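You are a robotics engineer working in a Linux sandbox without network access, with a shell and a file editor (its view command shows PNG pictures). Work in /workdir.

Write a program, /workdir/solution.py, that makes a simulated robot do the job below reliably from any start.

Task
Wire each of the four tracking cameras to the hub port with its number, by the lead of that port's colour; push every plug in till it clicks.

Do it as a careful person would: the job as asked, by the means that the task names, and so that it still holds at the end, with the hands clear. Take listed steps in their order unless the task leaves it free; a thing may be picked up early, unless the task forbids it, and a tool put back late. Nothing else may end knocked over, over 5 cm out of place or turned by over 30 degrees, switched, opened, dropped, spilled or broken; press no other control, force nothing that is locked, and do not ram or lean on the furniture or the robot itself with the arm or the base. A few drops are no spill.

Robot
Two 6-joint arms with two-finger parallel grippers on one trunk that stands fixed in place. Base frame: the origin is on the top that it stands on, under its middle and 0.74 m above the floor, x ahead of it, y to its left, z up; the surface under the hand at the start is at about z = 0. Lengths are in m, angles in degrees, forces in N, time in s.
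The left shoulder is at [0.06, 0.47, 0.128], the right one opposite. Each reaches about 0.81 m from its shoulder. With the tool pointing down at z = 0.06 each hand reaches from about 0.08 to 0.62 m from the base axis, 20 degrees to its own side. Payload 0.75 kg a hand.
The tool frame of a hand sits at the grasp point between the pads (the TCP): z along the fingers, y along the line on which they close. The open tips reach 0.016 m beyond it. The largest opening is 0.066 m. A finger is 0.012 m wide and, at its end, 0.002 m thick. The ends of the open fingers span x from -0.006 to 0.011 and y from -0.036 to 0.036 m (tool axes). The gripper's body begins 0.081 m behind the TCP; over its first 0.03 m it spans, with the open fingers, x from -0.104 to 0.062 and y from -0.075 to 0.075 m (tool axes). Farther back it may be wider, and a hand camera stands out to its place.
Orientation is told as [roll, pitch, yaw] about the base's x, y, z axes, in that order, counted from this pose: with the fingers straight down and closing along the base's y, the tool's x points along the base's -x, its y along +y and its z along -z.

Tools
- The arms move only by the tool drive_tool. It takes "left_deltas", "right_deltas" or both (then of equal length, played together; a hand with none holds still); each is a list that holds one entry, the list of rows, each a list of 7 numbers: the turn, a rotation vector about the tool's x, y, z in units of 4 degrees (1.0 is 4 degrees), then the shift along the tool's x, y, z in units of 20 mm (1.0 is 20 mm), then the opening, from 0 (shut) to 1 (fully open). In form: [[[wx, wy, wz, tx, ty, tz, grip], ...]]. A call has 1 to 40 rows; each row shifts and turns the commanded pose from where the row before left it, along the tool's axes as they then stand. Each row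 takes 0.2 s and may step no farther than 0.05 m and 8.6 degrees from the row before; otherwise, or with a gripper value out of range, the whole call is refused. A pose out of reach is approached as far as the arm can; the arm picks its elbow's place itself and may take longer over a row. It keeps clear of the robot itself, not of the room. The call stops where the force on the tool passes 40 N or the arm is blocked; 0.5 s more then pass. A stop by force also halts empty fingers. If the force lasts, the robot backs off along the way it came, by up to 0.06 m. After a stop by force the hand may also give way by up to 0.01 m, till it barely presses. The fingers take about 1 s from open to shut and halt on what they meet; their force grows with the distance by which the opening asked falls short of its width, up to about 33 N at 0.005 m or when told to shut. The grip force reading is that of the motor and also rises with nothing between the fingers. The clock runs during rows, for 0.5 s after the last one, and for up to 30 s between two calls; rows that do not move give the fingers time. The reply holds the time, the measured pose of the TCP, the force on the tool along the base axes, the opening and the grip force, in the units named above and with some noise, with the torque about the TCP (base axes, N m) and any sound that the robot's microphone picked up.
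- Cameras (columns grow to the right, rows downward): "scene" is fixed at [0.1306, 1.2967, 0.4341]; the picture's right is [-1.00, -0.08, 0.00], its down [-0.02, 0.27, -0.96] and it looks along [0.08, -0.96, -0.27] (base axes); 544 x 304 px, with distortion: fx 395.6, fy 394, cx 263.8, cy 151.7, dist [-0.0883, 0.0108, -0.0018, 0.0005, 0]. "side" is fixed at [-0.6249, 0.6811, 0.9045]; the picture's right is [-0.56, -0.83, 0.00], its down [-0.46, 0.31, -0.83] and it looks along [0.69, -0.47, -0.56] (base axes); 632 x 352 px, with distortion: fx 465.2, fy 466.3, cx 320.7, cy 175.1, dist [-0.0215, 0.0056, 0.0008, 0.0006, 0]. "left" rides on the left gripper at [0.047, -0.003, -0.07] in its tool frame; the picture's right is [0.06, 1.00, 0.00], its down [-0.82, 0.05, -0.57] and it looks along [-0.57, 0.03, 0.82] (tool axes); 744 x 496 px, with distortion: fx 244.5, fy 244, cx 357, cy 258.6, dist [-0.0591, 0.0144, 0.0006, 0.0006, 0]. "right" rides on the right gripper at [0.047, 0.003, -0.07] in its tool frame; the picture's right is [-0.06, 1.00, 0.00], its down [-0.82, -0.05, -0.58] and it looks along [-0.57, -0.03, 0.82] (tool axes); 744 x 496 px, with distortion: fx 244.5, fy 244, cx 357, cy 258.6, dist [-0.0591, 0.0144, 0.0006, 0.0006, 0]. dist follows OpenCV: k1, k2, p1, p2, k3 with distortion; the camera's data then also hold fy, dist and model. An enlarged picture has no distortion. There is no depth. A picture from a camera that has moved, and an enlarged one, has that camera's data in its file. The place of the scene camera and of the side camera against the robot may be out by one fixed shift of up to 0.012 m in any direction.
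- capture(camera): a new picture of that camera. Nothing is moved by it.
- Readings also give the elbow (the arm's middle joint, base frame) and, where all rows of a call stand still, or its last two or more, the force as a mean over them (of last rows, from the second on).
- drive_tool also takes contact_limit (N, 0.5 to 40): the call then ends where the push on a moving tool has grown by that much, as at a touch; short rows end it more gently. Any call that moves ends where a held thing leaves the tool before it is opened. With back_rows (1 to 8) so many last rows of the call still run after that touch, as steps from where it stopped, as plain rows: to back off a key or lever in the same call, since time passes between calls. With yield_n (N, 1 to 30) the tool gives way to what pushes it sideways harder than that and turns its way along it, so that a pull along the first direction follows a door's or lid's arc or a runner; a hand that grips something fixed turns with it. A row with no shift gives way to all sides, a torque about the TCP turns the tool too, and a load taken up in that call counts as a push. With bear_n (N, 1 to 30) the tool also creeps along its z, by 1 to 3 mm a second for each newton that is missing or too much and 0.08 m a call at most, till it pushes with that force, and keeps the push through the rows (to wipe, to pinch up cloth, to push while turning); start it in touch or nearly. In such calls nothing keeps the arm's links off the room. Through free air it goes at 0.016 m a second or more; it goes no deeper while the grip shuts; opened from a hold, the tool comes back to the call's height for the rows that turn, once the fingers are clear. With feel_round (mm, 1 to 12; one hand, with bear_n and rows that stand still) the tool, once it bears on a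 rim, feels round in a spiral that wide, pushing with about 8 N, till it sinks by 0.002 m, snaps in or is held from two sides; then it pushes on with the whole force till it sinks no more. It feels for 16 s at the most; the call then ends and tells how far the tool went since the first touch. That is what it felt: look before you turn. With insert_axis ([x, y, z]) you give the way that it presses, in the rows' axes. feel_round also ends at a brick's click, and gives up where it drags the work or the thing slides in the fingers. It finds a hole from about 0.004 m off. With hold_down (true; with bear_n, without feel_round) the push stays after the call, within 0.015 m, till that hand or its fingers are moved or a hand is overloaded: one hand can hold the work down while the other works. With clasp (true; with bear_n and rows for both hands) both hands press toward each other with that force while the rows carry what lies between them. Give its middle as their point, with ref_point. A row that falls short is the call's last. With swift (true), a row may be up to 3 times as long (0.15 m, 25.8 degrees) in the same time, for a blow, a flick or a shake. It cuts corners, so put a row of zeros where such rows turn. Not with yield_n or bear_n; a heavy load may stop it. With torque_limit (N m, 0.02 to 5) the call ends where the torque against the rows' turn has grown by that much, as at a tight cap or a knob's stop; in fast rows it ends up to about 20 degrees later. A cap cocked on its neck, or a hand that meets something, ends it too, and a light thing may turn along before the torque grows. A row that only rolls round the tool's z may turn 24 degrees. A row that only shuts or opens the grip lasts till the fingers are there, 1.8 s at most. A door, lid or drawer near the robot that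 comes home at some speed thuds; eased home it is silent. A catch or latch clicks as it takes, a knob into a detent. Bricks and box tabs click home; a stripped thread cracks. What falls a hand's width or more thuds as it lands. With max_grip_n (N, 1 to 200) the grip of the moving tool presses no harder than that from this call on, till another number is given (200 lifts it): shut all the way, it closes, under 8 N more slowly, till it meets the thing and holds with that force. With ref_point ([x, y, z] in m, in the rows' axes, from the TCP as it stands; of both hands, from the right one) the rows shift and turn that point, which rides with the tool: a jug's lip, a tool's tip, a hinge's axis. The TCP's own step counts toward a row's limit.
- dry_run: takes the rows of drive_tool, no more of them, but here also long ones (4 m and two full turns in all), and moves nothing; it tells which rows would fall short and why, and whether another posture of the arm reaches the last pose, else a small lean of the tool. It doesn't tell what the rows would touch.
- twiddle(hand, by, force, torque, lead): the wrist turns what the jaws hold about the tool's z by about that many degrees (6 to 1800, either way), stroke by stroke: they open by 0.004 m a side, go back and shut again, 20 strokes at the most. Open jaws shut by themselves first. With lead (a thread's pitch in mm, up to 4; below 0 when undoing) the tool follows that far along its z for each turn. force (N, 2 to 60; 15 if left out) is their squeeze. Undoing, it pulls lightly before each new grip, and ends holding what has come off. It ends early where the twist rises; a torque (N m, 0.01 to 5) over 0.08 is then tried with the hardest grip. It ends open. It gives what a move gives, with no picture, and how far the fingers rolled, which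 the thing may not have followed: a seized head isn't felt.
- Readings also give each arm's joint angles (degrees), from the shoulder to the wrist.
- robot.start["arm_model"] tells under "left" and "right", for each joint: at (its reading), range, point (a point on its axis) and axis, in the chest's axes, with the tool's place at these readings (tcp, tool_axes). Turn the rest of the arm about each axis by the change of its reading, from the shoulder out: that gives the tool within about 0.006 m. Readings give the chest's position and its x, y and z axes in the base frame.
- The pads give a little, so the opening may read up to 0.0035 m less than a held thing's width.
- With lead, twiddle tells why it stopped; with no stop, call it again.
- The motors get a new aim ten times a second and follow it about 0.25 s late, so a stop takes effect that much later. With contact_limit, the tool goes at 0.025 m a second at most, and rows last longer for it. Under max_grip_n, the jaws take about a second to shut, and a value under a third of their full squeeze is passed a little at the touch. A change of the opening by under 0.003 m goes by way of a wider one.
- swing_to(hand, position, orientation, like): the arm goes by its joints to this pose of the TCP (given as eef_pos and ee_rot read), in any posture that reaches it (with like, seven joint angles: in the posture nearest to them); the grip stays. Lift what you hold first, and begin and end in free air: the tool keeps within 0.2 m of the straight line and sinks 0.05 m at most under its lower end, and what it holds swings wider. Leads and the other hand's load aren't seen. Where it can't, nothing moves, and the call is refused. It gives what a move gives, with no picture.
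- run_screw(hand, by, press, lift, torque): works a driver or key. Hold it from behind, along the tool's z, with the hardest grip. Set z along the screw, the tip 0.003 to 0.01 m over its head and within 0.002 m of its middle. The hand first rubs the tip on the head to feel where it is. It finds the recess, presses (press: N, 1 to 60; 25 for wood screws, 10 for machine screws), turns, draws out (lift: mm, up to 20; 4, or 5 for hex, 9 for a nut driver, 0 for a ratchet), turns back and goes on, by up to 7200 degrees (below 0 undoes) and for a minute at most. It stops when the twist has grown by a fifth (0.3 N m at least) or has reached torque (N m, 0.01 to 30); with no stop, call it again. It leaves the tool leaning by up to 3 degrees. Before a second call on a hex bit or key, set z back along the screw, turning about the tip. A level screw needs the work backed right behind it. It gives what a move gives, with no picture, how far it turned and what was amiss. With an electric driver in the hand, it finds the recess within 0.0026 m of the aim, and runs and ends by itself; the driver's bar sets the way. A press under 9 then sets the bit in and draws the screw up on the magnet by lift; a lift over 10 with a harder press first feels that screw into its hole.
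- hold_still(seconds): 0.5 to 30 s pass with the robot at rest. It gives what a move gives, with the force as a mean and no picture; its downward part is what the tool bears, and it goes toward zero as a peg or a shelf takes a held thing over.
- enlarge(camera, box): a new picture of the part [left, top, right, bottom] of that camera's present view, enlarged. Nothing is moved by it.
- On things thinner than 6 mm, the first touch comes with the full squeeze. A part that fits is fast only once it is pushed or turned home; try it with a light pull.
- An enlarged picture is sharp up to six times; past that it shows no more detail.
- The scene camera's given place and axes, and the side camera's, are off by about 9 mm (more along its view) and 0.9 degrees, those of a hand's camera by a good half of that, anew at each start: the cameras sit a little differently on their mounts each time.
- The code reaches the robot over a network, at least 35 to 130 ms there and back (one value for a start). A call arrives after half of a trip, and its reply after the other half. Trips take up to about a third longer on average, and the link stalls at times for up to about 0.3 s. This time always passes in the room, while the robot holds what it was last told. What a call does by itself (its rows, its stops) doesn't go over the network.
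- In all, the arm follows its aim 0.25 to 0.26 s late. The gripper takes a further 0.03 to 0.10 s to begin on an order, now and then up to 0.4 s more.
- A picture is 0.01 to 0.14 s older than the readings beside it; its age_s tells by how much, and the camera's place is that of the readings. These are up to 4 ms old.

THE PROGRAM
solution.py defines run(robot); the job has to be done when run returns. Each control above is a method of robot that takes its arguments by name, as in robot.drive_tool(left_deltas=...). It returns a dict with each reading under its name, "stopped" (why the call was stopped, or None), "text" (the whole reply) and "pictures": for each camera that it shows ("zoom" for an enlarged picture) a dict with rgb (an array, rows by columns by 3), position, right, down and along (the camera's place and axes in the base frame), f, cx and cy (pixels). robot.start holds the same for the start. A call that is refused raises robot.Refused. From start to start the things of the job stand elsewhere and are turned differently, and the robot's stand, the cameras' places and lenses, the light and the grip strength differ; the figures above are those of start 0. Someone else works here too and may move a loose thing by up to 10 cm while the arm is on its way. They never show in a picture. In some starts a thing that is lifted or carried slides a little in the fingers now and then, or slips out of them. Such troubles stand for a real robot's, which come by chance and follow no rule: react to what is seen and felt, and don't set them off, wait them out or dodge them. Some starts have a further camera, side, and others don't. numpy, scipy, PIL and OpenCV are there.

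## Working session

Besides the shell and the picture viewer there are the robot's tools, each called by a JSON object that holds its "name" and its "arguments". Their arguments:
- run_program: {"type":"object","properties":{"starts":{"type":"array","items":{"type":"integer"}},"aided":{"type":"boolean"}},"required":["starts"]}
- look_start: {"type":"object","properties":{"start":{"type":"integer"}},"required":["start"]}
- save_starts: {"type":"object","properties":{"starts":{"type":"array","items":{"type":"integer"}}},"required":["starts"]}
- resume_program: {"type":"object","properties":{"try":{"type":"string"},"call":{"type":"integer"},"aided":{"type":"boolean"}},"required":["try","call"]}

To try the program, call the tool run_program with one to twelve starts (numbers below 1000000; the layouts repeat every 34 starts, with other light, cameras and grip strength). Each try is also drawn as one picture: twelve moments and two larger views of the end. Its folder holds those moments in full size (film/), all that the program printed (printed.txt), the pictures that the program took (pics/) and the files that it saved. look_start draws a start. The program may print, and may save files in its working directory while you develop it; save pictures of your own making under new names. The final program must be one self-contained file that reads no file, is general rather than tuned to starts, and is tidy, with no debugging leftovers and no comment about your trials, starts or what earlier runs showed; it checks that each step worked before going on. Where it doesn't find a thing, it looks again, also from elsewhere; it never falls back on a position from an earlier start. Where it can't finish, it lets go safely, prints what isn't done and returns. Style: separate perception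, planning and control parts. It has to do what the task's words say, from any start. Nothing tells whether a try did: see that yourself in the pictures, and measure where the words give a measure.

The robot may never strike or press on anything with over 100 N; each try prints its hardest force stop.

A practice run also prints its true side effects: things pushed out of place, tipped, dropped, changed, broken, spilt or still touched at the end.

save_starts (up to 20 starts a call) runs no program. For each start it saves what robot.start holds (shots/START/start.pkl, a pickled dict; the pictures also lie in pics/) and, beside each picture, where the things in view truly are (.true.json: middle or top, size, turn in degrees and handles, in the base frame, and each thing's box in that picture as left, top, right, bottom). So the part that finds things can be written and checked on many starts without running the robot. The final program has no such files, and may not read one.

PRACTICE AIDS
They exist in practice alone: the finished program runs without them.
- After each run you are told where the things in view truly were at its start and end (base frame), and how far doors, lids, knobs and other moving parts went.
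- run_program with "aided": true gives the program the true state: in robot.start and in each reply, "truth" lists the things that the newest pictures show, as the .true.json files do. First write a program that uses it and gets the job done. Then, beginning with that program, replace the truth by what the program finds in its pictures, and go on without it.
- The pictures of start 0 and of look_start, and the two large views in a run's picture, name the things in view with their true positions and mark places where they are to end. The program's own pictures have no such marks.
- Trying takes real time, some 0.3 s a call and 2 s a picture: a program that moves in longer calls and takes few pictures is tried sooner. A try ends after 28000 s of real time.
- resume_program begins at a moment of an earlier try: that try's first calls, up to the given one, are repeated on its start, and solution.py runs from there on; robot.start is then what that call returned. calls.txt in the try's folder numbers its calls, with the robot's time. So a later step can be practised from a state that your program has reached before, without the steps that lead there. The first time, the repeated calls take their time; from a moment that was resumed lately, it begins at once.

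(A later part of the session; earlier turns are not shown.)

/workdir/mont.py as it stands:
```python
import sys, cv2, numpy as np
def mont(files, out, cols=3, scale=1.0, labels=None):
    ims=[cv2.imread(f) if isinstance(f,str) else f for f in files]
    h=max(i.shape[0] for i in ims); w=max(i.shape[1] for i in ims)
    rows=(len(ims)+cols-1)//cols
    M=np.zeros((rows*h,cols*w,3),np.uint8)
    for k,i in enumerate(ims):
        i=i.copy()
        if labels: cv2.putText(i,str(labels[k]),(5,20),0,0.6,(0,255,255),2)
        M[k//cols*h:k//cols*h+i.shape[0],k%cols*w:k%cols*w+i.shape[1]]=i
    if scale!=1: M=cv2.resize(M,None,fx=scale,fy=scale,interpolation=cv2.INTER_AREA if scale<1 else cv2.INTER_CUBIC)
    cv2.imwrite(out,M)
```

View /workdir/v/a.png

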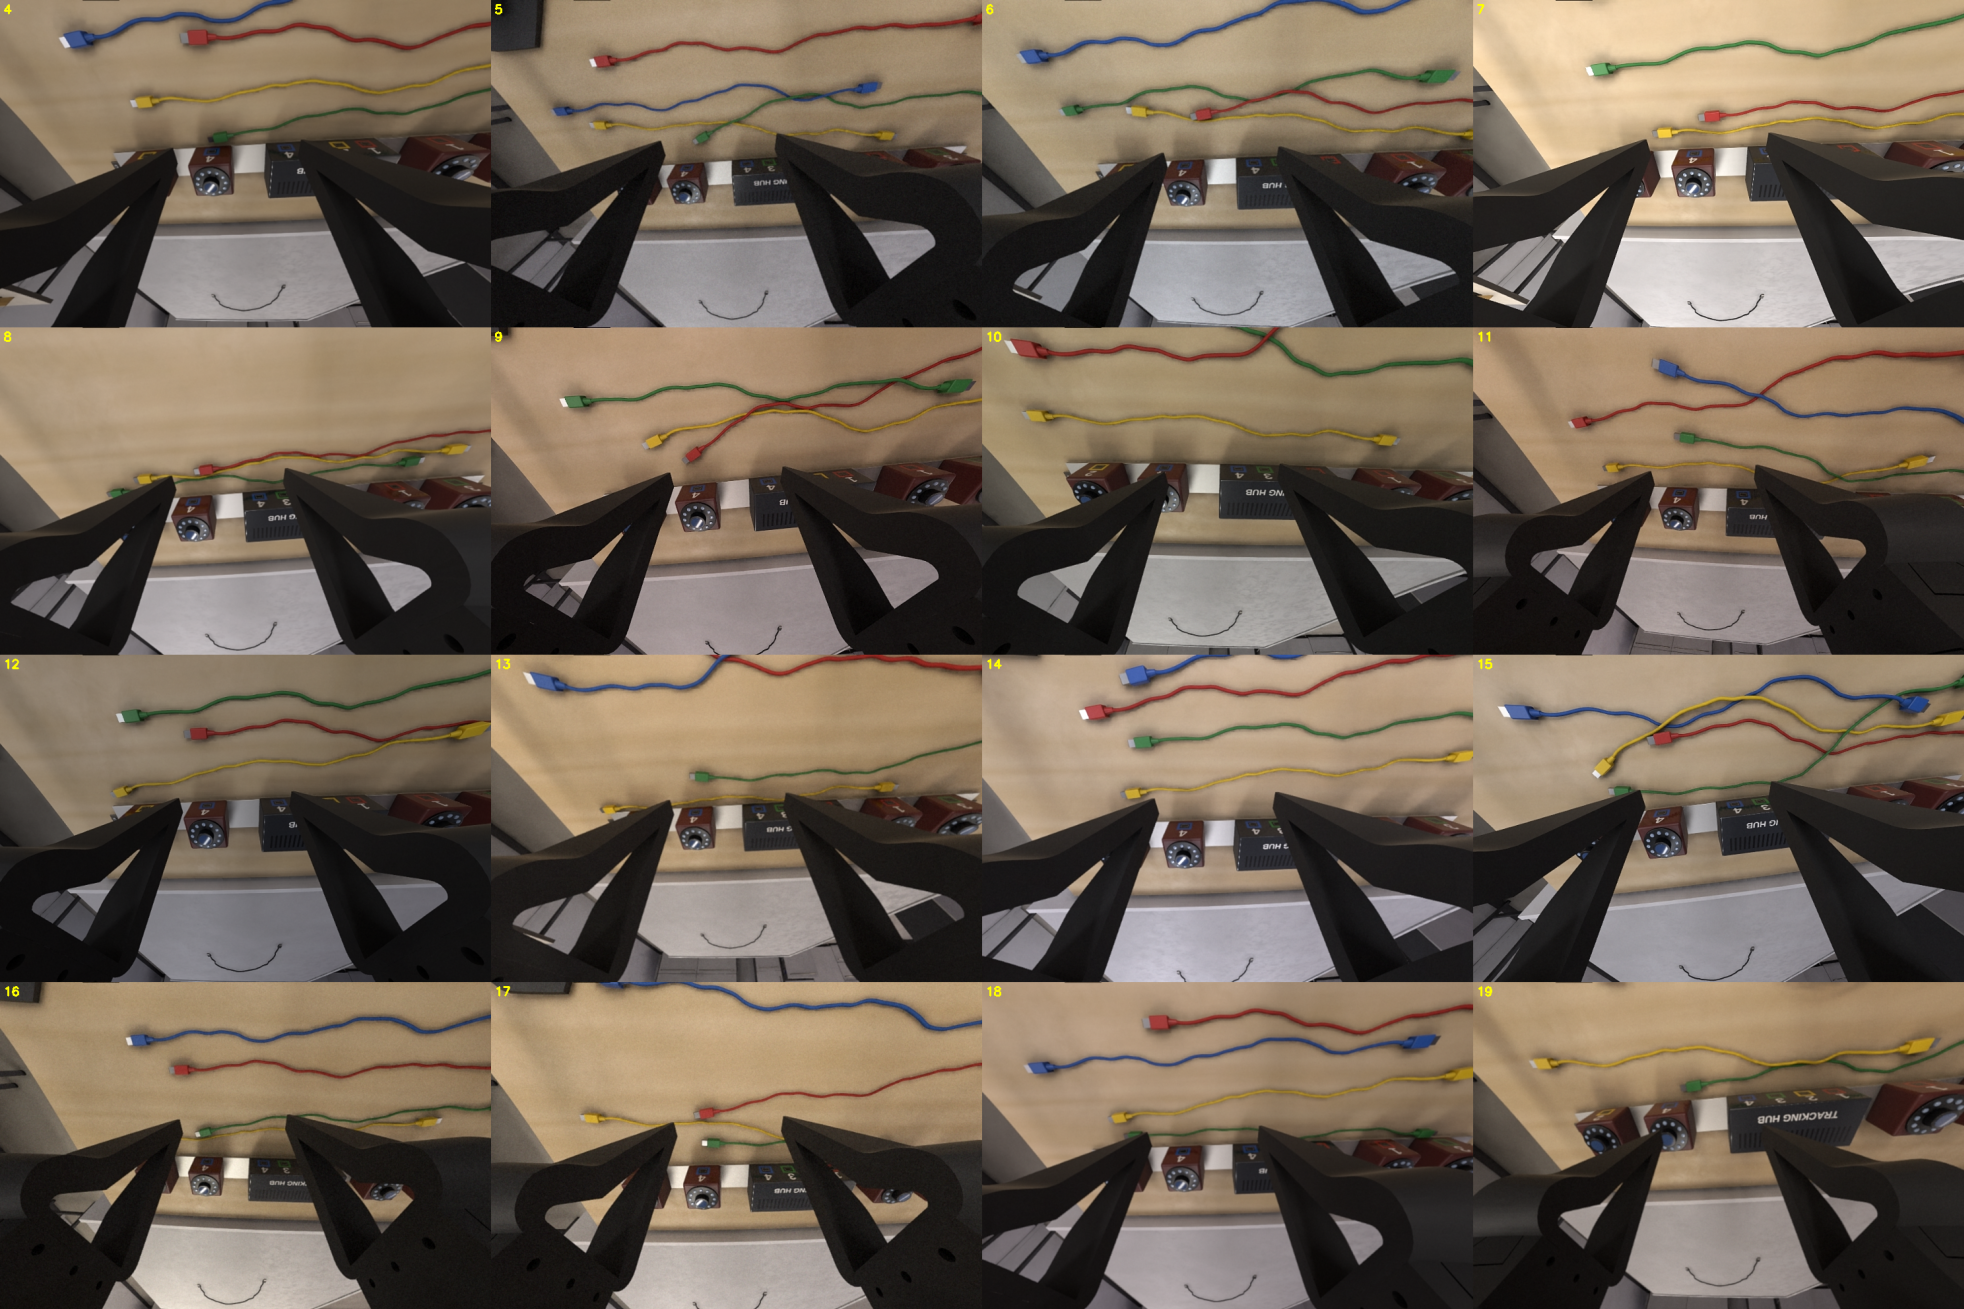

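View /workdir/v/b.png

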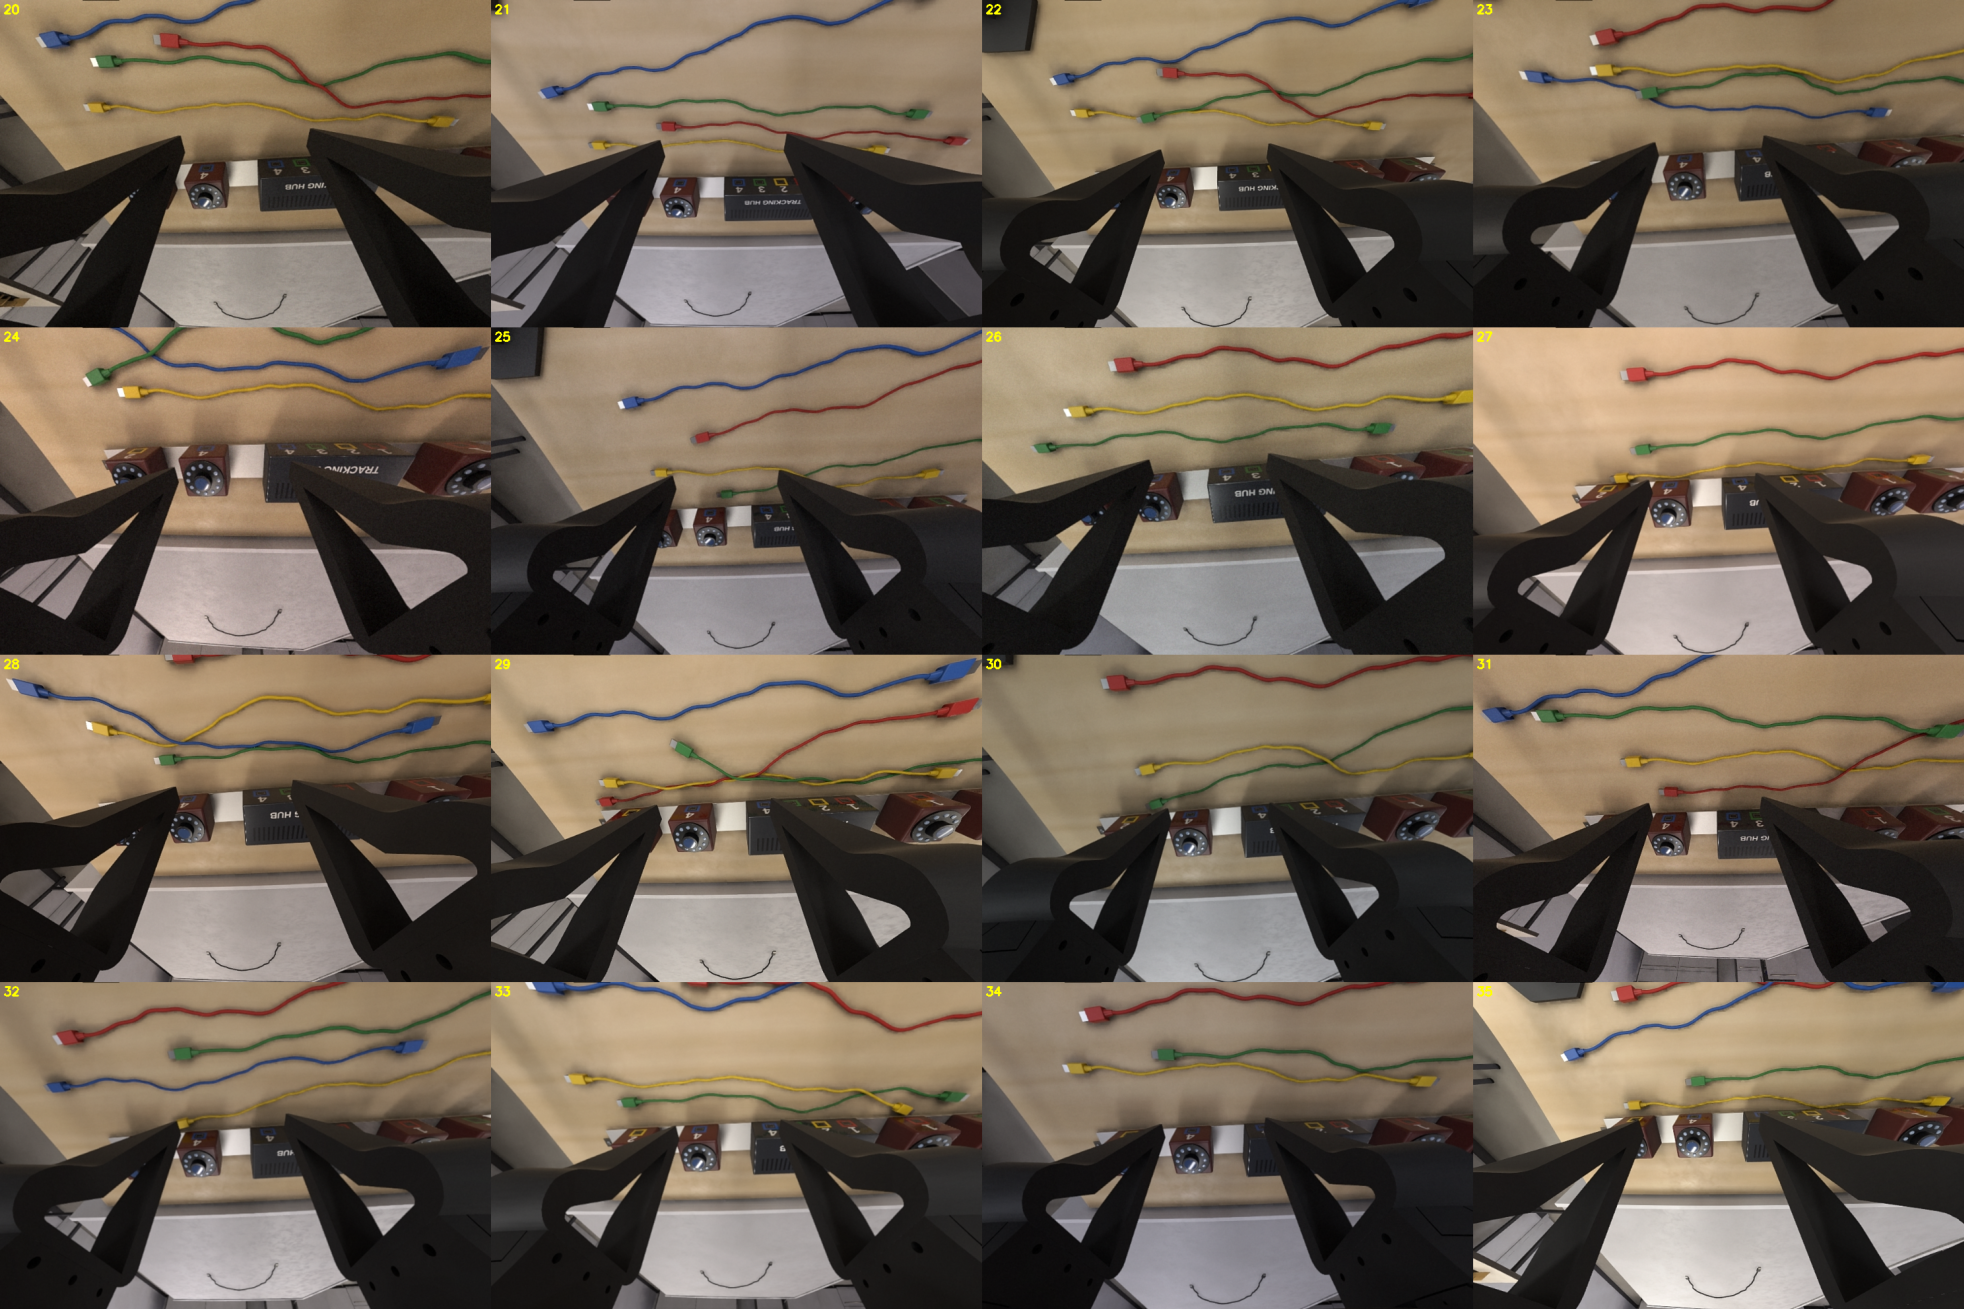

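```bash
cd /workdir; cat > exp_base.py <<'E'
import numpy as np, pickle, time, cv2
from scipy.spatial.transform import Rotation as Rot
R0=np.diag([-1.,1,-1])
def R_of(rpy): return Rot.from_euler('xyz',rpy,degrees=True).as_matrix()@R0
def rpy_of(R): return Rot.from_matrix(R@R0).as_euler('xyz',degrees=True)
def rows_to(p0,Ra,p1,Rb,grip,step=0.03,turn=7.0,nmin=1):
    rv=Rot.from_matrix(Ra.T@Rb).as_rotvec()
    n=int(max(nmin,np.ceil(np.linalg.norm(p1-p0)/step),np.ceil(np.degrees(np.linalg.norm(rv))/turn)))
    rows=[];R=Ra.copy()
    for i in range(n):
        t=R.T@(p1-p0)/n
        rows.append([*(np.degrees(rv)/n/4),*(t/0.02),grip]); R=R@Rot.from_rotvec(rv/n).as_matrix()
    return [[float(v) for v in r] for r in rows]
LOG=[]
def show(tag,r,h):
    print(tag,'t',r.get('time'),r.get(h+'_eef_pos'),r.get(h+'_ee_rot'),'F',r.get(h+'_wrist_force'),'op',r.get(h+'_opening'),r.get(h+'_gripper_force'),'q',r.get(h+'_joint angles'),r['stopped'],list(r.get('pictures',{})))
    LOG.append((tag,r))
def dump():
    pickle.dump(LOG,open('log.pkl','wb'))
E
cat exp_base.py > solution.py; cat >> solution.py <<'E'
def run(robot):
    h='right'
    r=robot.start; show('start',r,h)
    for i in range(2):
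        t=time.time(); r=robot.drive_tool(right_deltas=[[[0,0,0,0,0,0,1]]*2]); show('zero',r,h); print(time.time()-t)
    print(r['text']); print(list(r))
    p=np.array(r[h+'_eef_pos']);R=R_of(r[h+'_ee_rot'])
    for tgt,rpy in [([0.30,-0.16,0.12],[0,0,0]),([0.33,-0.16,0.08],[0,-20,0]),([0.33,-0.0,0.08],[0,-20,0])]:
        p1=np.array(tgt);R1=R_of(rpy)
        t=time.time(); r=robot.drive_tool(right_deltas=[rows_to(p,R,p1,R1,1)]); show('mv',r,h); print(time.time()-t)
        p,R=p1,R1
        t=time.time(); r=robot.capture(camera='right'); show('cap',r,h); print(time.time()-t); print(r['text'])
        t=time.time(); r=robot.enlarge(camera='right',box=[250,100,480,300]); show('enl',r,h); print(time.time()-t); print(r['text'])
        print({k:(v if k!='rgb' else v.shape) for k,v in r['pictures']['zoom'].items()})
    r=robot.dry_run(right_deltas=[[[0,0,0,0,10,0,1]]]); print(r)
    r=robot.hold_still(seconds=1); print(r['text'])
    dump()
E
```

```text
(no output)
```

{"name": "run_program", "arguments": {"starts": [0], "aided": true}}

```text
start 0: the program ran to its end; ended at 10 s after 13 calls; force stops 0; side effects: none; picture: runs/003_start0/film.png
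truly, at the start (base frame, m): blue lead middle [0.161, -0.041, 0.003]; blue plug middle [0.189, 0.279, 0.008], turned -3.0 degrees; blue plug middle [0.127, -0.361, 0.008], turned 174.0 degrees; red lead middle [0.22, 0.048, 0.003]; red plug middle [0.201, 0.369, 0.008], turned 14.0 degrees; red plug middle [0.228, -0.274, 0.008], turned -178.0 degrees; green lead middle [0.314, 0.147, 0.003]; green plug middle [0.339, 0.467, 0.008], turned -4.0 degrees; green plug middle [0.291, -0.175, 0.008], turned 176.0 degrees; yellow lead middle [0.328, -0.023, 0.003]; yellow plug middle [0.355, 0.298, 0.008], turned -5.0 degrees; yellow plug middle [0.299, -0.343, 0.008], turned 175.0 degrees
truly, at the end (base frame, m): blue lead middle [0.161, -0.041, 0.003]; blue plug middle [0.189, 0.279, 0.008], turned -3.0 degrees; blue plug middle [0.127, -0.361, 0.008], turned 174.0 degrees; red lead middle [0.22, 0.048, 0.003]; red plug middle [0.201, 0.369, 0.008], turned 14.0 degrees; red plug middle [0.228, -0.274, 0.008], turned -178.0 degrees; green lead middle [0.314, 0.147, 0.003]; green plug middle [0.339, 0.467, 0.008], turned -4.0 degrees; green plug middle [0.291, -0.175, 0.008], turned 176.0 degrees; yellow lead middle [0.328, -0.023, 0.003]; yellow plug middle [0.355, 0.298, 0.008], turned -5.0 degrees; yellow plug middle [0.299, -0.343, 0.008], turned 175.0 degrees
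.188, 0.255, 0.008]], 'top_z': 0.008}, {'name': 'blue plug', 'centre': [0.189, 0.279, 0.008], 'size': [0.017, 0.015, 0.053], 'yaw': -3.0, 'tilt': 90, 'foot_top_z': [0.0, 0.015]}, {'name': 'blue plug', 'centre': [0.127, -0.361, 0.008], 'size': [0.017, 0.015, 0.053], 'yaw': 174.0, 'tilt': 90, 'foot_top_z': [0.0, 0.015]}, {'name': 'red lead', 'centre': [0.22, 0.048, 0.003], 'corners': [[0.207, 0.345, 0.008], [0.207, 0.345, 0.008], [0.227, -0.249, 0.008], [0.227, -0.249, 0.008]], 'top_z': 0.008}, {'name': 'red plug', 'centre': [0.201, 0.369, 0.008], 'size': [0.017, 0.015, 0.053], 'yaw': 14.0, 'tilt': 90, 'foot_top_z': [0.0, 0.015]}, {'name': 'red plug', 'centre': [0.228, -0.274, 0.008], 'size': [0.017, 0.015, 0.053], 'yaw': -178.0, 'tilt': 90, 'foot_top_z': [0.0, 0.015]}, {'name': 'green lead', 'centre': [0.314, 0.147, 0.003], 'corners': [[0.337, 0.442, 0.008], [0.293, -0.15, 0.008], [0.293, -0.15, 0.008], [0.337, 0.442, 0.008]], 'top_z': 0.008}, {'name': 'green plug', 'centre': [0.339, 0.467, 0.008], 'size': [0.017, 0.015, 0.053], 'yaw': -4.0, 'tilt': 90, 'foot_top_z': [0.0, 0.015]}, {'name': 'green plug', 'centre': [0.291, -0.175, 0.008], 'size': [0.017, 0.015, 0.053], 'yaw': 176.0, 'tilt': 90, 'foot_top_z': [0.0, 0.015]}, {'name': 'yellow lead', 'centre': [0.328, -0.023, 0.003], 'corners': [[0.353, 0.273, 0.008], [0.302, -0.319, 0.008], [0.302, -0.319, 0.008], [0.353, 0.273, 0.008]], 'top_z': 0.008}, {'name': 'yellow plug', 'centre': [0.355, 0.298, 0.008], 'size': [0.017, 0.015, 0.053], 'yaw': -5.0, 'tilt': 90, 'foot_top_z': [0.0, 0.015]}, {'name': 'yellow plug', 'centre': [0.299, -0.343, 0.008], 'size': [0.017, 0.015, 0.053], 'yaw': 175.0, 'tilt': 90, 'foot_top_z': [0.0, 0.015]}], 'pictures': {}}
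time: 9.8
left_eef_pos: [0.3189, 0.2711, 0.2937]
left_ee_rot: [0.6, 0.9, -0.2]
left_wrist_force: [-1.7, 0.8, -0.6]
left_mean force: [-0.74, 0.35, -0.89]
left_wrist_torque: [0.0, -0.07, 0.04]
left_opening: 0.0659
left_gripper_force: 0.1
left_joint angles: [37.5, -4.3, 0.0, 82.4, 0.1, 103.0, 37.3]
left_elbow: [0.0891, 0.448, 0.432]
right_eef_pos: [0.3306, -0.0035, 0.083]
right_ee_rot: [-0.3, -20.1, 0.3]
right_wrist_force: [-5.1, -13.2, -1.3]
right_mean force: [-4.83, -13.43, -1.0]
right_wrist_torque: [0.07, -0.06, 0.16]
right_opening: 0.0659
right_gripper_force: 0.0
right_joint angles: [66.6, 34.1, 0.0, 69.8, -19.8, 69.1, 72.3]
right_elbow: [0.146, -0.27, 0.343]
chest position: [-0.0001, 0.0002, 0.128]
chest axes: [[1.0, 0.0, 0.0], [0.0, 1.0, 0.0], [0.0, 0.0, 1.0]]
```

```bash
cd /workdir; ls -R runs/003_start0 | head -50; cut -c1-420 runs/003_start0/printed.txt | grep -v '^left_\|^chest' | head -90; cat runs/003_start0/calls.txt | cut -c1-200
```

```text
runs/003_start0:
calls.txt
film
film.png
log.pkl
pics
printed.txt
solution.py

runs/003_start0/film:
00_0s.png
01_0s.png
02_0s.png
03_6s.png
04_6s.png
05_6s.png
06_6s.png
07_6s.png
08_6s.png
09_10s.png
10_10s.png
11_10s.png

runs/003_start0/pics:
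000_left.json
000_left.png
000_right.json
000_right.png
000_scene.json
000_scene.png
000_side.json
000_side.png
004_right.json
004_right.png
005_zoom.json
005_zoom.png
008_right.json
008_right.png
009_zoom.json
009_zoom.png
011_right.json
011_right.png
012_zoom.json
012_zoom.png
start t 0.0 [0.349, -0.0456, 0.2434] [-1.0, 0.7, 0.5] F [0.1, 1.2, -1.0] op 0.0659 0.1 q [55.7, 47.6, 0.0, 11.0, 0.1, 122.7, 55.2] None ['scene', 'right', 'left', 'side']
zero t 1.0 [0.3492, -0.0458, 0.2434] [-1.0, 0.6, 0.5] F [0.1, 0.2, -0.1] op 0.0659 0.2 q [55.7, 47.6, 0.0, 11.0, 0.0, 122.6, 55.2] None []
1.1041061878204346
zero t 2.1 [0.3492, -0.0458, 0.2433] [-1.0, 0.6, 0.5] F [-0.6, 0.5, -0.1] op 0.0659 0.0 q [55.7, 47.6, 0.0, 11.1, 0.0, 122.6, 55.2] None []
0.8738741874694824
time: 2.1
right_eef_pos: [0.3492, -0.0458, 0.2433]
right_ee_rot: [-1.0, 0.6, 0.5]
right_wrist_force: [-0.6, 0.5, -0.1]
right_mean force: [0.29, -0.09, -0.63]
right_wrist_torque: [-0.06, 0.11, 0.03]
right_opening: 0.0659
right_gripper_force: 0.0
right_joint angles: [55.7, 47.6, 0.0, 11.1, 0.0, 122.6, 55.2]
right_elbow: [0.207, -0.254, 0.2869]
right joints allow a turn about the tool's z of: [120.0, -230.0]
['stopped', 'text', 'time', 'left_eef_pos', 'left_ee_rot', 'left_wrist_force', 'left_mean force', 'left_wrist_torque', 'left_opening', 'left_gripper_force', 'left_joint angles', 'left_elbow', 'right_eef_pos', 'right_ee_rot', 'right_wrist_force', 'right_mean force', 'right_wrist_torque', 'right_opening', 'right_gripper_force', 'right_joint angles', 'right_elbow', "right joints allow a turn about the tool's z of", 'che
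mv t 4.1 [0.2987, -0.1577, 0.1196] [-0.5, 0.4, 0.2] F [5.4, 9.6, 0.2] op 0.0659 0.1 q [52.6, 9.9, 0.0, 98.3, 0.1, 72.4, 52.3] None []
1.8775627613067627
cap t None None None F None op None None q None None ['right']
1.9566757678985596
taken
enl t None None None F None op None None q None None ['zoom']
1.0892815589904785
2.42 times; it has an f, cx and cy of its own
{'position': array([ 0.2523, -0.1557,  0.19  ]), 'right': array([ 0.0558,  0.9984, -0.0085]), 'down': array([ 0.8211, -0.041 ,  0.5694]), 'along': array([ 0.5681, -0.0389, -0.8221]), 'f': 591.1, 'cx': 351.9, 'cy': 398.5, 'age_s': 0.121, 'rgb': (500, 744, 3)}
mv t 5.6 [0.3293, -0.1599, 0.0818] [0.4, -19.8, -0.3] F [4.1, 4.2, 0.9] op 0.0659 0.1 q [56.8, 9.1, 0.0, 109.7, -20.9, 51.7, 68.7] None []
1.3753535747528076
cap t None None None F None op None None q None None ['right']
3.0665805339813232
taken
enl t None None None F None op None None q None None ['zoom']
1.248791217803955
2.42 times; it has an f, cx and cy of its own
{'position': array([ 0.2623, -0.1583,  0.1319]), 'right': array([0.055 , 0.9981, 0.0254]), 'down': array([ 0.5704, -0.0523,  0.8197]), 'along': array([ 0.8196, -0.0307, -0.5721]), 'f': 591.1, 'cx': 351.9, 'cy': 398.5, 'age_s': 0.113, 'rgb': (500, 744, 3)}
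mv t 7.7 [0.3305, -0.0044, 0.0829] [-0.3, -20.1, 0.4] F [-5.2, -12.8, -1.0] op 0.0659 0.1 q [66.6, 34.0, 0.0, 70.1, -19.8, 69.0, 72.3] None []
1.47660231590271
cap t None None None F None op None None q None None ['right']
1.4984898567199707
taken
enl t None None None F None op None None q None None ['zoom']
1.137794017791748
2.42 times; it has an f, cx and cy of its own
{'position': array([ 0.2628, -0.0019,  0.1329]), 'right': array([0.0522, 0.9985, 0.0151]), 'down': array([ 0.5698, -0.0422,  0.8207]), 'along': array([ 0.8201, -0.0342, -0.5712]), 'f': 591.1, 'cx': 351.9, 'cy': 398.5, 'age_s': 0.119, 'rgb': (500, 744, 3)}
{'stopped': None, 'text': 'right hand would fall short: row 1 (row 1: the arm is stretched; short by 0.117 m and 0.0 degrees; no clear posture reaches the last pose from here)', 'right hand would fall short': 'row 1 (row 1: the arm is stretched; short by 0.117 m and 0.0 degrees; no clear posture reaches the last pose from here)', 'truth': [{'name': 'blue lead', 'centre': [0.161, -0.041, 0.003], 'corners': [[0.188, 0.
time: 9.8
right_eef_pos: [0.3306, -0.0035, 0.083]
right_ee_rot: [-0.3, -20.1, 0.3]
right_wrist_force: [-5.1, -13.2, -1.3]
right_mean force: [-4.83, -13.43, -1.0]
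right_wrist_torque: [0.07, -0.06, 0.16]
right_opening: 0.0659
right_gripper_force: 0.0
right_joint angles: [66.6, 34.1, 0.0, 69.8, -19.8, 69.1, 72.3]
right_elbow: [0.146, -0.27, 0.343]
1 1.0 s drive_tool
2 2.1 s drive_tool
3 4.1 s drive_tool
4 4.3 s capture
5 4.4 s enlarge
6 5.6 s drive_tool
7 5.8 s capture
8 5.9 s enlarge
9 7.7 s drive_tool
10 7.9 s capture
11 8.0 s enlarge
12 8.2 s dry_run
13 9.8 s hold_still
```

```bash
cd /workdir; python3 -c "
from mont import *
d='runs/003_start0/pics/'
mont([d+f for f in ['008_right.png','009_zoom.png','011_right.png','012_zoom.png']],'v/a.png',2,1)
"
```

```text
(no output)
```

View /workdir/v/a.png

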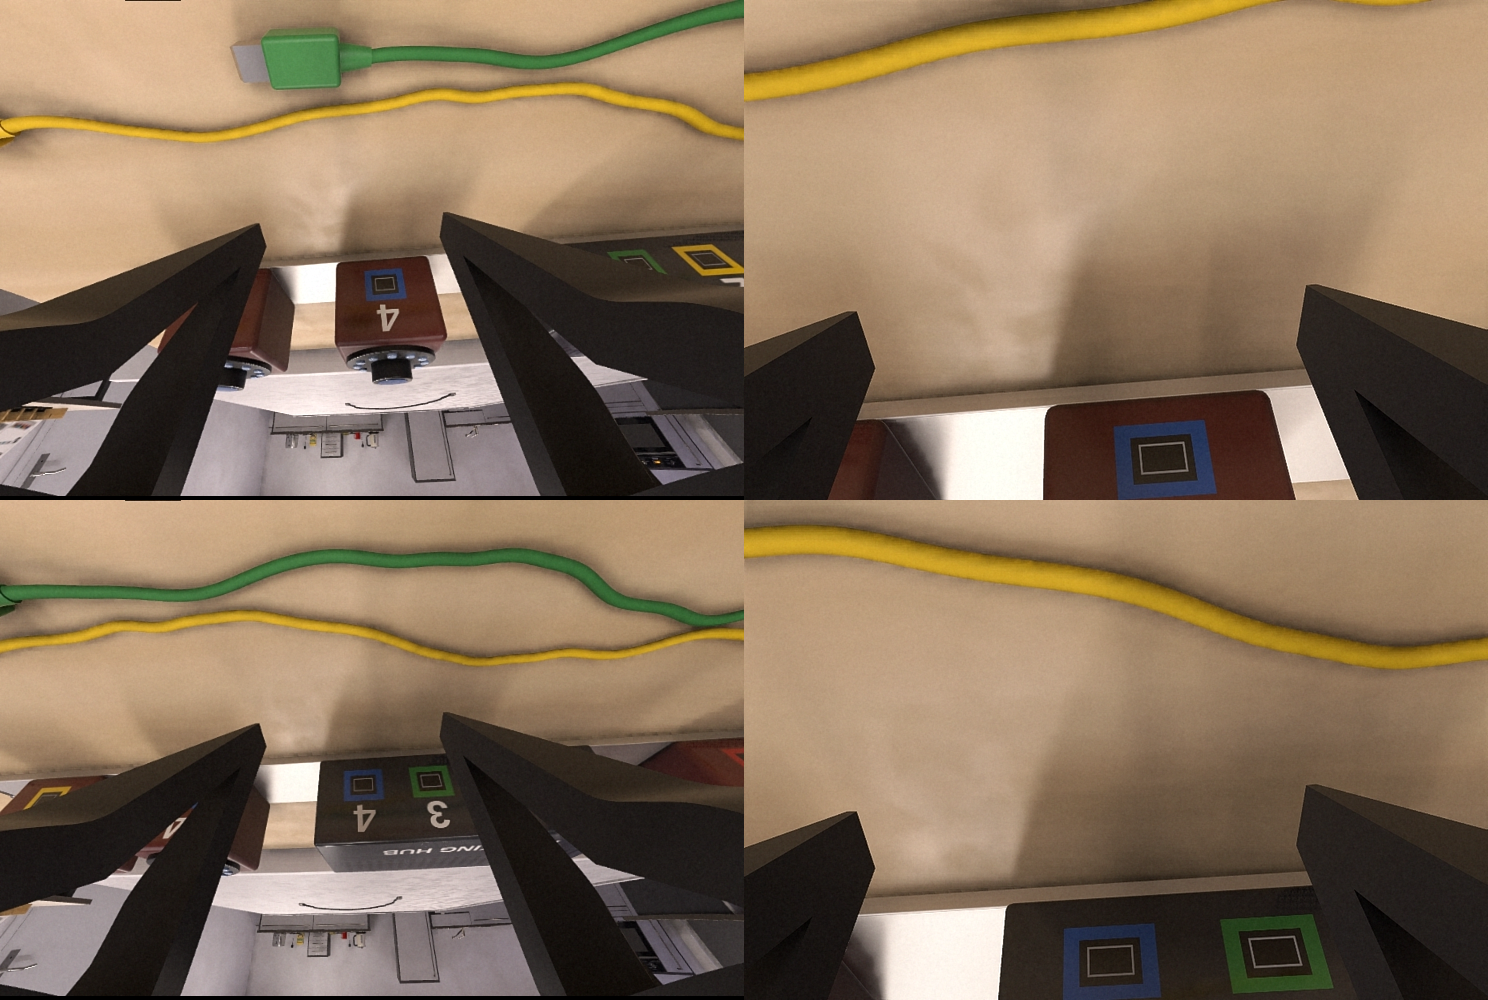

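```bash
cd /workdir; cat > geo.py <<'E'
import numpy as np, cv2, pickle, json
def Kd(p):
    K=np.array([[p['f'],0,p['cx']],[0,p.get('fy',p['f']),p['cy']],[0,0,1.]])
    return K,np.array(p.get('dist',np.zeros(5)),float)
def Rc(p):
    R=np.array([p['right'],p['down'],p['along']],float).T
    U,_,V=np.linalg.svd(R); return U@V
def rays(p,uv):
    K,d=Kd(p); n=cv2.undistortPointsIter(np.array(uv,float).reshape(-1,1,2),K,d,None,None,(3,30,1e-9)).reshape(-1,2)
    return np.c_[n,np.ones(len(n))]@Rc(p).T
def proj(p,P):
    K,d=Kd(p); X=(np.array(P,float).reshape(-1,3)-p['position'])@Rc(p)
    return cv2.projectPoints(X,np.zeros(3),np.zeros(3),K,d)[0].reshape(-1,2)
def tri(obs):
    A=np.zeros((3,3));b=np.zeros(3)
    for p,uv in obs:
        d=rays(p,[uv])[0];d/=np.linalg.norm(d);M=np.eye(3)-np.outer(d,d);A+=M;b+=M@np.array(p['position'])
    return np.linalg.solve(A,b)
def onz(p,uv,z):
    d=rays(p,uv); return p['position']+d*((z-p['position'][2])/d[:,2:])
E
python3 -c "
from geo import *
J=lambda n:{k:(np.array(v) if isinstance(v,list) else v) for k,v in json.load(open('runs/003_start0/pics/'+n+'.json')).items()}
print(tri([(J('008_right'),(386,284)),(J('000_right'),(280,220))]))
print(tri([(J('011_right'),(363,284)),(J('000_right'),(394,216))]))
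print(tri([(J('011_right'),(432,281)),(J('000_right'),(434,215))]))
print(tri([(J('011_right'),(432,281)),(J('008_right'),(636,262))]))
print(tri([(J('000_left'),(369,218)),(J('000_right'),(636,208))]))
print(onz(J('008_right'),[(301,60)],0.015))
"
```

```text
[ 0.42510209 -0.14544085  0.04471825]
[ 0.42978006 -0.00694723  0.04034286]
[0.4293212  0.04381012 0.04045159]
[0.41963405 0.04600619 0.0425002 ]
[0.43008184 0.29984911 0.0277567 ]
[[ 0.29191745 -0.17881447  0.015     ]]
```

```bash
cd /workdir; cat >> exp_base.py <<'E'
class Arm:
    def __init__(s,robot,h):
        s.rb=robot;s.h=h;r=robot.start;s.p=np.array(r[h+'_eef_pos']);s.R=R_of(r[h+'_ee_rot']);s.g=1;s.r=r
    def go(s,p,rpy=None,g=None,tag='mv',step=0.03,turn=7.0,nmin=1,tail=0,**kw):
        if g is not None:s.g=g
        R=s.R if rpy is None else R_of(rpy); p=np.array(p,float)
        rows=rows_to(s.p,s.R,p,R,s.g,step,turn,nmin)+[[0,0,0,0,0,0,s.g]]*tail
        r=s.rb.drive_tool(**{s.h+'_deltas':[rows]},**kw); s.p,s.R=p,R; s.r=r
        print('cmd',np.round(p,4),np.round(rpy_of(R),1),end=' '); show(tag,r,s.h)
        ex=[l for l in r['text'].split('\n') if not l.startswith(('left_','right_','chest','time','right joints','left joints'))]
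        if ex: print('   TEXT',ex)
        return r
    def cap(s,tag='cap'):
        r=s.rb.capture(camera=s.h); r['pose']=s.r; r['hand']=s.h; LOG.append((tag,r)); return r['pictures'][s.h]
    def zoom(s,box,tag='zoom'):
        r=s.rb.enlarge(camera=s.h,box=[int(b) for b in box]); r['pose']=s.r; r['hand']=s.h; LOG.append((tag,r)); return r['pictures']['zoom']
def proj(p,P):
    R=np.array([p['right'],p['down'],p['along']]).T; X=(np.array(P)-p['position'])@R
    return np.array([p['f']*X[0]/X[2]+p['cx'],p['f']*X[1]/X[2]+p['cy']])
def boxat(u,w,h=None):
    h=h or w*2/3
    x=np.clip(u[0]-w/2,0,744-w);y=np.clip(u[1]-h/2,0,496-h)
    return [x,y,x+w,y+h]
E
cat exp_base.py > solution.py; cat >> solution.py <<'E'
def run(robot):
    a=Arm(robot,'right')
    S=[0.425,-0.145,0.042]
    a.go([0.30,-0.175,0.06],[0,0,0]); p=a.cap(); a.zoom(boxat(proj(p,[0.291,-0.178,0.008]),200))
    a.go([0.291,-0.175,0.05],[0,0,-90]); p=a.cap(); a.zoom(boxat(proj(p,[0.291,-0.178,0.008]),200))
    for P,rpy in [([0.38,-0.145,0.05],[0,0,0]),([0.39,-0.145,0.045],[0,-25,0]),([0.37,-0.11,0.05],[0,-25,-20]),([0.37,-0.18,0.05],[0,-25,20])]:
        a.go(P,rpy); p=a.cap(); a.zoom(boxat(proj(p,S),200))
    a.go([0.33,-0.1,0.08],[0,-25,0]); a.cap()
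    a.go([0.33,0.0,0.08],[0,-25,0]); a.cap()
    a.go([0.38,0.02,0.05],[0,-25,0]); a.cap()
    # small steps
    a.go([0.33,-0.1,0.08],[0,-15,0])
    for d in [(0,0,0),(0,.001,0),(0,.001,0),(0,.001,0),(0,.001,0),(0,-.001,0),(0,-.001,0),(0,-.001,0),(0,-.001,0),(0,0,.001),(0,0,.001),(0,0,.001),(0,0,-.001),(0,0,-.001),(0,0,-.001),(0,0,-.001),(.001,0,0),(.001,0,0),(.001,0,0),(0,0,0),(0,0,0)]:
        a.go(a.p+d,tag='small')
    a.go([0.25,-0.2,0.15],[0,-35,0]); a.cap()
    a.go([0.22,-0.2,0.25],[0,-10,0]); a.cap()
    b=Arm(robot,'left')
    b.go([0.25,0.1,0.15],[0,-25,0]); b.cap()
    b.go([0.33,0.1,0.08],[0,-25,0]); b.cap()
    b.go([0.33,0.25,0.08],[0,-25,0]); b.cap()
    b.go([0.33,0.36,0.08],[0,-25,0]); b.cap()
    b.go([0.25,0.3,0.15],[0,-25,0]); b.cap()
    dump()
E
```

```text
(no output)
```

{"name": "run_program", "arguments": {"starts": [0]}}

```text
start 0: the program ran to its end; ended at 47 s after 60 calls; force stops 0; side effects: none; picture: runs/004_start0/film.png
truly, at the start (base frame, m): blue lead middle [0.161, -0.041, 0.003]; blue plug middle [0.189, 0.279, 0.008], turned -3.0 degrees; blue plug middle [0.127, -0.361, 0.008], turned 174.0 degrees; red lead middle [0.22, 0.048, 0.003]; red plug middle [0.201, 0.369, 0.008], turned 14.0 degrees; red plug middle [0.228, -0.274, 0.008], turned -178.0 degrees; green lead middle [0.314, 0.147, 0.003]; green plug middle [0.339, 0.467, 0.008], turned -4.0 degrees; green plug middle [0.291, -0.175, 0.008], turned 176.0 degrees; yellow lead middle [0.328, -0.023, 0.003]; yellow plug middle [0.355, 0.298, 0.008], turned -5.0 degrees; yellow plug middle [0.299, -0.343, 0.008], turned 175.0 degrees
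truly, at the end (base frame, m): blue lead middle [0.161, -0.041, 0.003]; blue plug middle [0.189, 0.279, 0.008], turned -3.0 degrees; blue plug middle [0.127, -0.361, 0.008], turned 174.0 degrees; red lead middle [0.22, 0.048, 0.003]; red plug middle [0.201, 0.369, 0.008], turned 14.0 degrees; red plug middle [0.228, -0.274, 0.008], turned -178.0 degrees; green lead middle [0.314, 0.147, 0.003]; green plug middle [0.339, 0.467, 0.008], turned -4.0 degrees; green plug middle [0.291, -0.175, 0.008], turned 176.0 degrees; yellow lead middle [0.328, -0.023, 0.003]; yellow plug middle [0.355, 0.298, 0.008], turned -5.0 degrees; yellow plug middle [0.299, -0.343, 0.008], turned 175.0 degrees
.0 q [67.4, 47.8, 0.0, 2.2, -17.1, 126.8, 49.3] None []
   TEXT ['stops so far: 1']
cmd [ 0.333 -0.1    0.079] [  0. -15.   0.] small t 32.4 [0.295, -0.0275, 0.2845] [-5.2, -12.8, 8.0] F [3.0, 8.3, 1.8] op 0.0659 0.2 q [67.4, 47.8, 0.0, 2.2, -17.1, 126.8, 49.3] None []
   TEXT ['stops so far: 1']
cmd [ 0.333 -0.1    0.079] [  0. -15.   0.] small t 33.3 [0.295, -0.0275, 0.2846] [-5.2, -12.8, 8.0] F [2.0, 8.7, 2.0] op 0.0659 0.1 q [67.4, 47.8, 0.0, 2.2, -17.1, 126.8, 49.3] None []
   TEXT ['stops so far: 1']
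cmd [ 0.333 -0.1    0.079] [  0. -15.   0.] small t 34.1 [0.295, -0.0276, 0.2847] [-5.2, -12.8, 8.0] F [2.7, 7.4, 2.2] op 0.0659 0.0 q [67.4, 47.7, 0.0, 2.2, -17.1, 126.8, 49.3] None []
   TEXT ['stops so far: 1']
cmd [ 0.25 -0.2   0.15] [  0. -35.   0.] mv t 36.2 [0.2636, -0.0727, 0.396] [-8.1, -32.2, 9.5] F [-0.6, -4.0, -5.9] op 0.0659 0.0 q [76.9, 37.2, 0.0, 2.1, -42.6, 127.0, 39.2] stopped in row 5 (right hand): the arm was blocked; the commanded pose is now the measured one []
   TEXT ['stops so far: 2', 'stopped in row 5 (right hand): the arm was blocked; the commanded pose is now the measured one']
cmd [ 0.22 -0.2   0.25] [  0. -10.   0.] mv t 37.2 [0.2627, -0.069, 0.3924] [-8.5, -31.4, 10.0] F [-1.0, -2.7, -9.5] op 0.0659 0.0 q [76.9, 35.4, 0.0, 6.7, -40.8, 125.6, 41.2] None []
   TEXT ['right hand out of reach, approached as far as the arm can: row 1 (row 1: the arm is stretched; short by 0.025 m and 6.0 degrees)', 'stops so far: 2']
cmd [0.25 0.1  0.15] [  0. -25.   0.] mv t 39.6 [0.2498, 0.1028, 0.1516] [0.4, -24.8, -0.3] F [-0.6, 6.0, 0.1] op 0.0659 0.1 q [73.9, 7.0, 0.0, 99.6, -25.7, 68.5, 82.2] None []
   TEXT ['stops so far: 2']
cmd [0.33 0.1  0.08] [  0. -25.   0.] mv t 41.2 [0.3292, 0.1021, 0.0815] [0.2, -24.8, 0.2] F [-4.9, 6.4, 0.3] op 0.0659 0.0 q [63.3, 17.0, 0.0, 99.6, -27.3, 55.1, 77.7] None []
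   TEXT ['stops so far: 2']
cmd [0.33 0.25 0.08] [  0. -25.   0.] mv t 43.0 [0.331, 0.2484, 0.0799] [0.2, -24.8, 0.0] F [5.6, -7.1, -1.0] op 0.0659 0.1 q [49.9, -3.1, 0.0, 127.5, -28.3, 42.8, 68.7] None []
   TEXT ['stops so far: 2']
cmd [0.33 0.36 0.08] [  0. -25.   0.] mv t 44.6 [0.3302, 0.3567, 0.081] [-0.3, -25.0, 0.3] F [5.6, -4.8, 0.1] op 0.0659 0.1 q [31.3, -16.8, 0.0, 141.4, -21.9, 35.7, 47.2] None []
   TEXT ['stops so far: 2']
cmd [0.25 0.3  0.15] [  0. -25.   0.] mv t 46.4 [0.2507, 0.3017, 0.1472] [0.6, -24.7, -0.3] F [1.3, 1.3, -5.3] op 0.0659 0.0 q [57.8, -27.2, 0.0, 135.3, -24.2, 60.8, 67.4] None []
   TEXT ['stops so far: 2']
```

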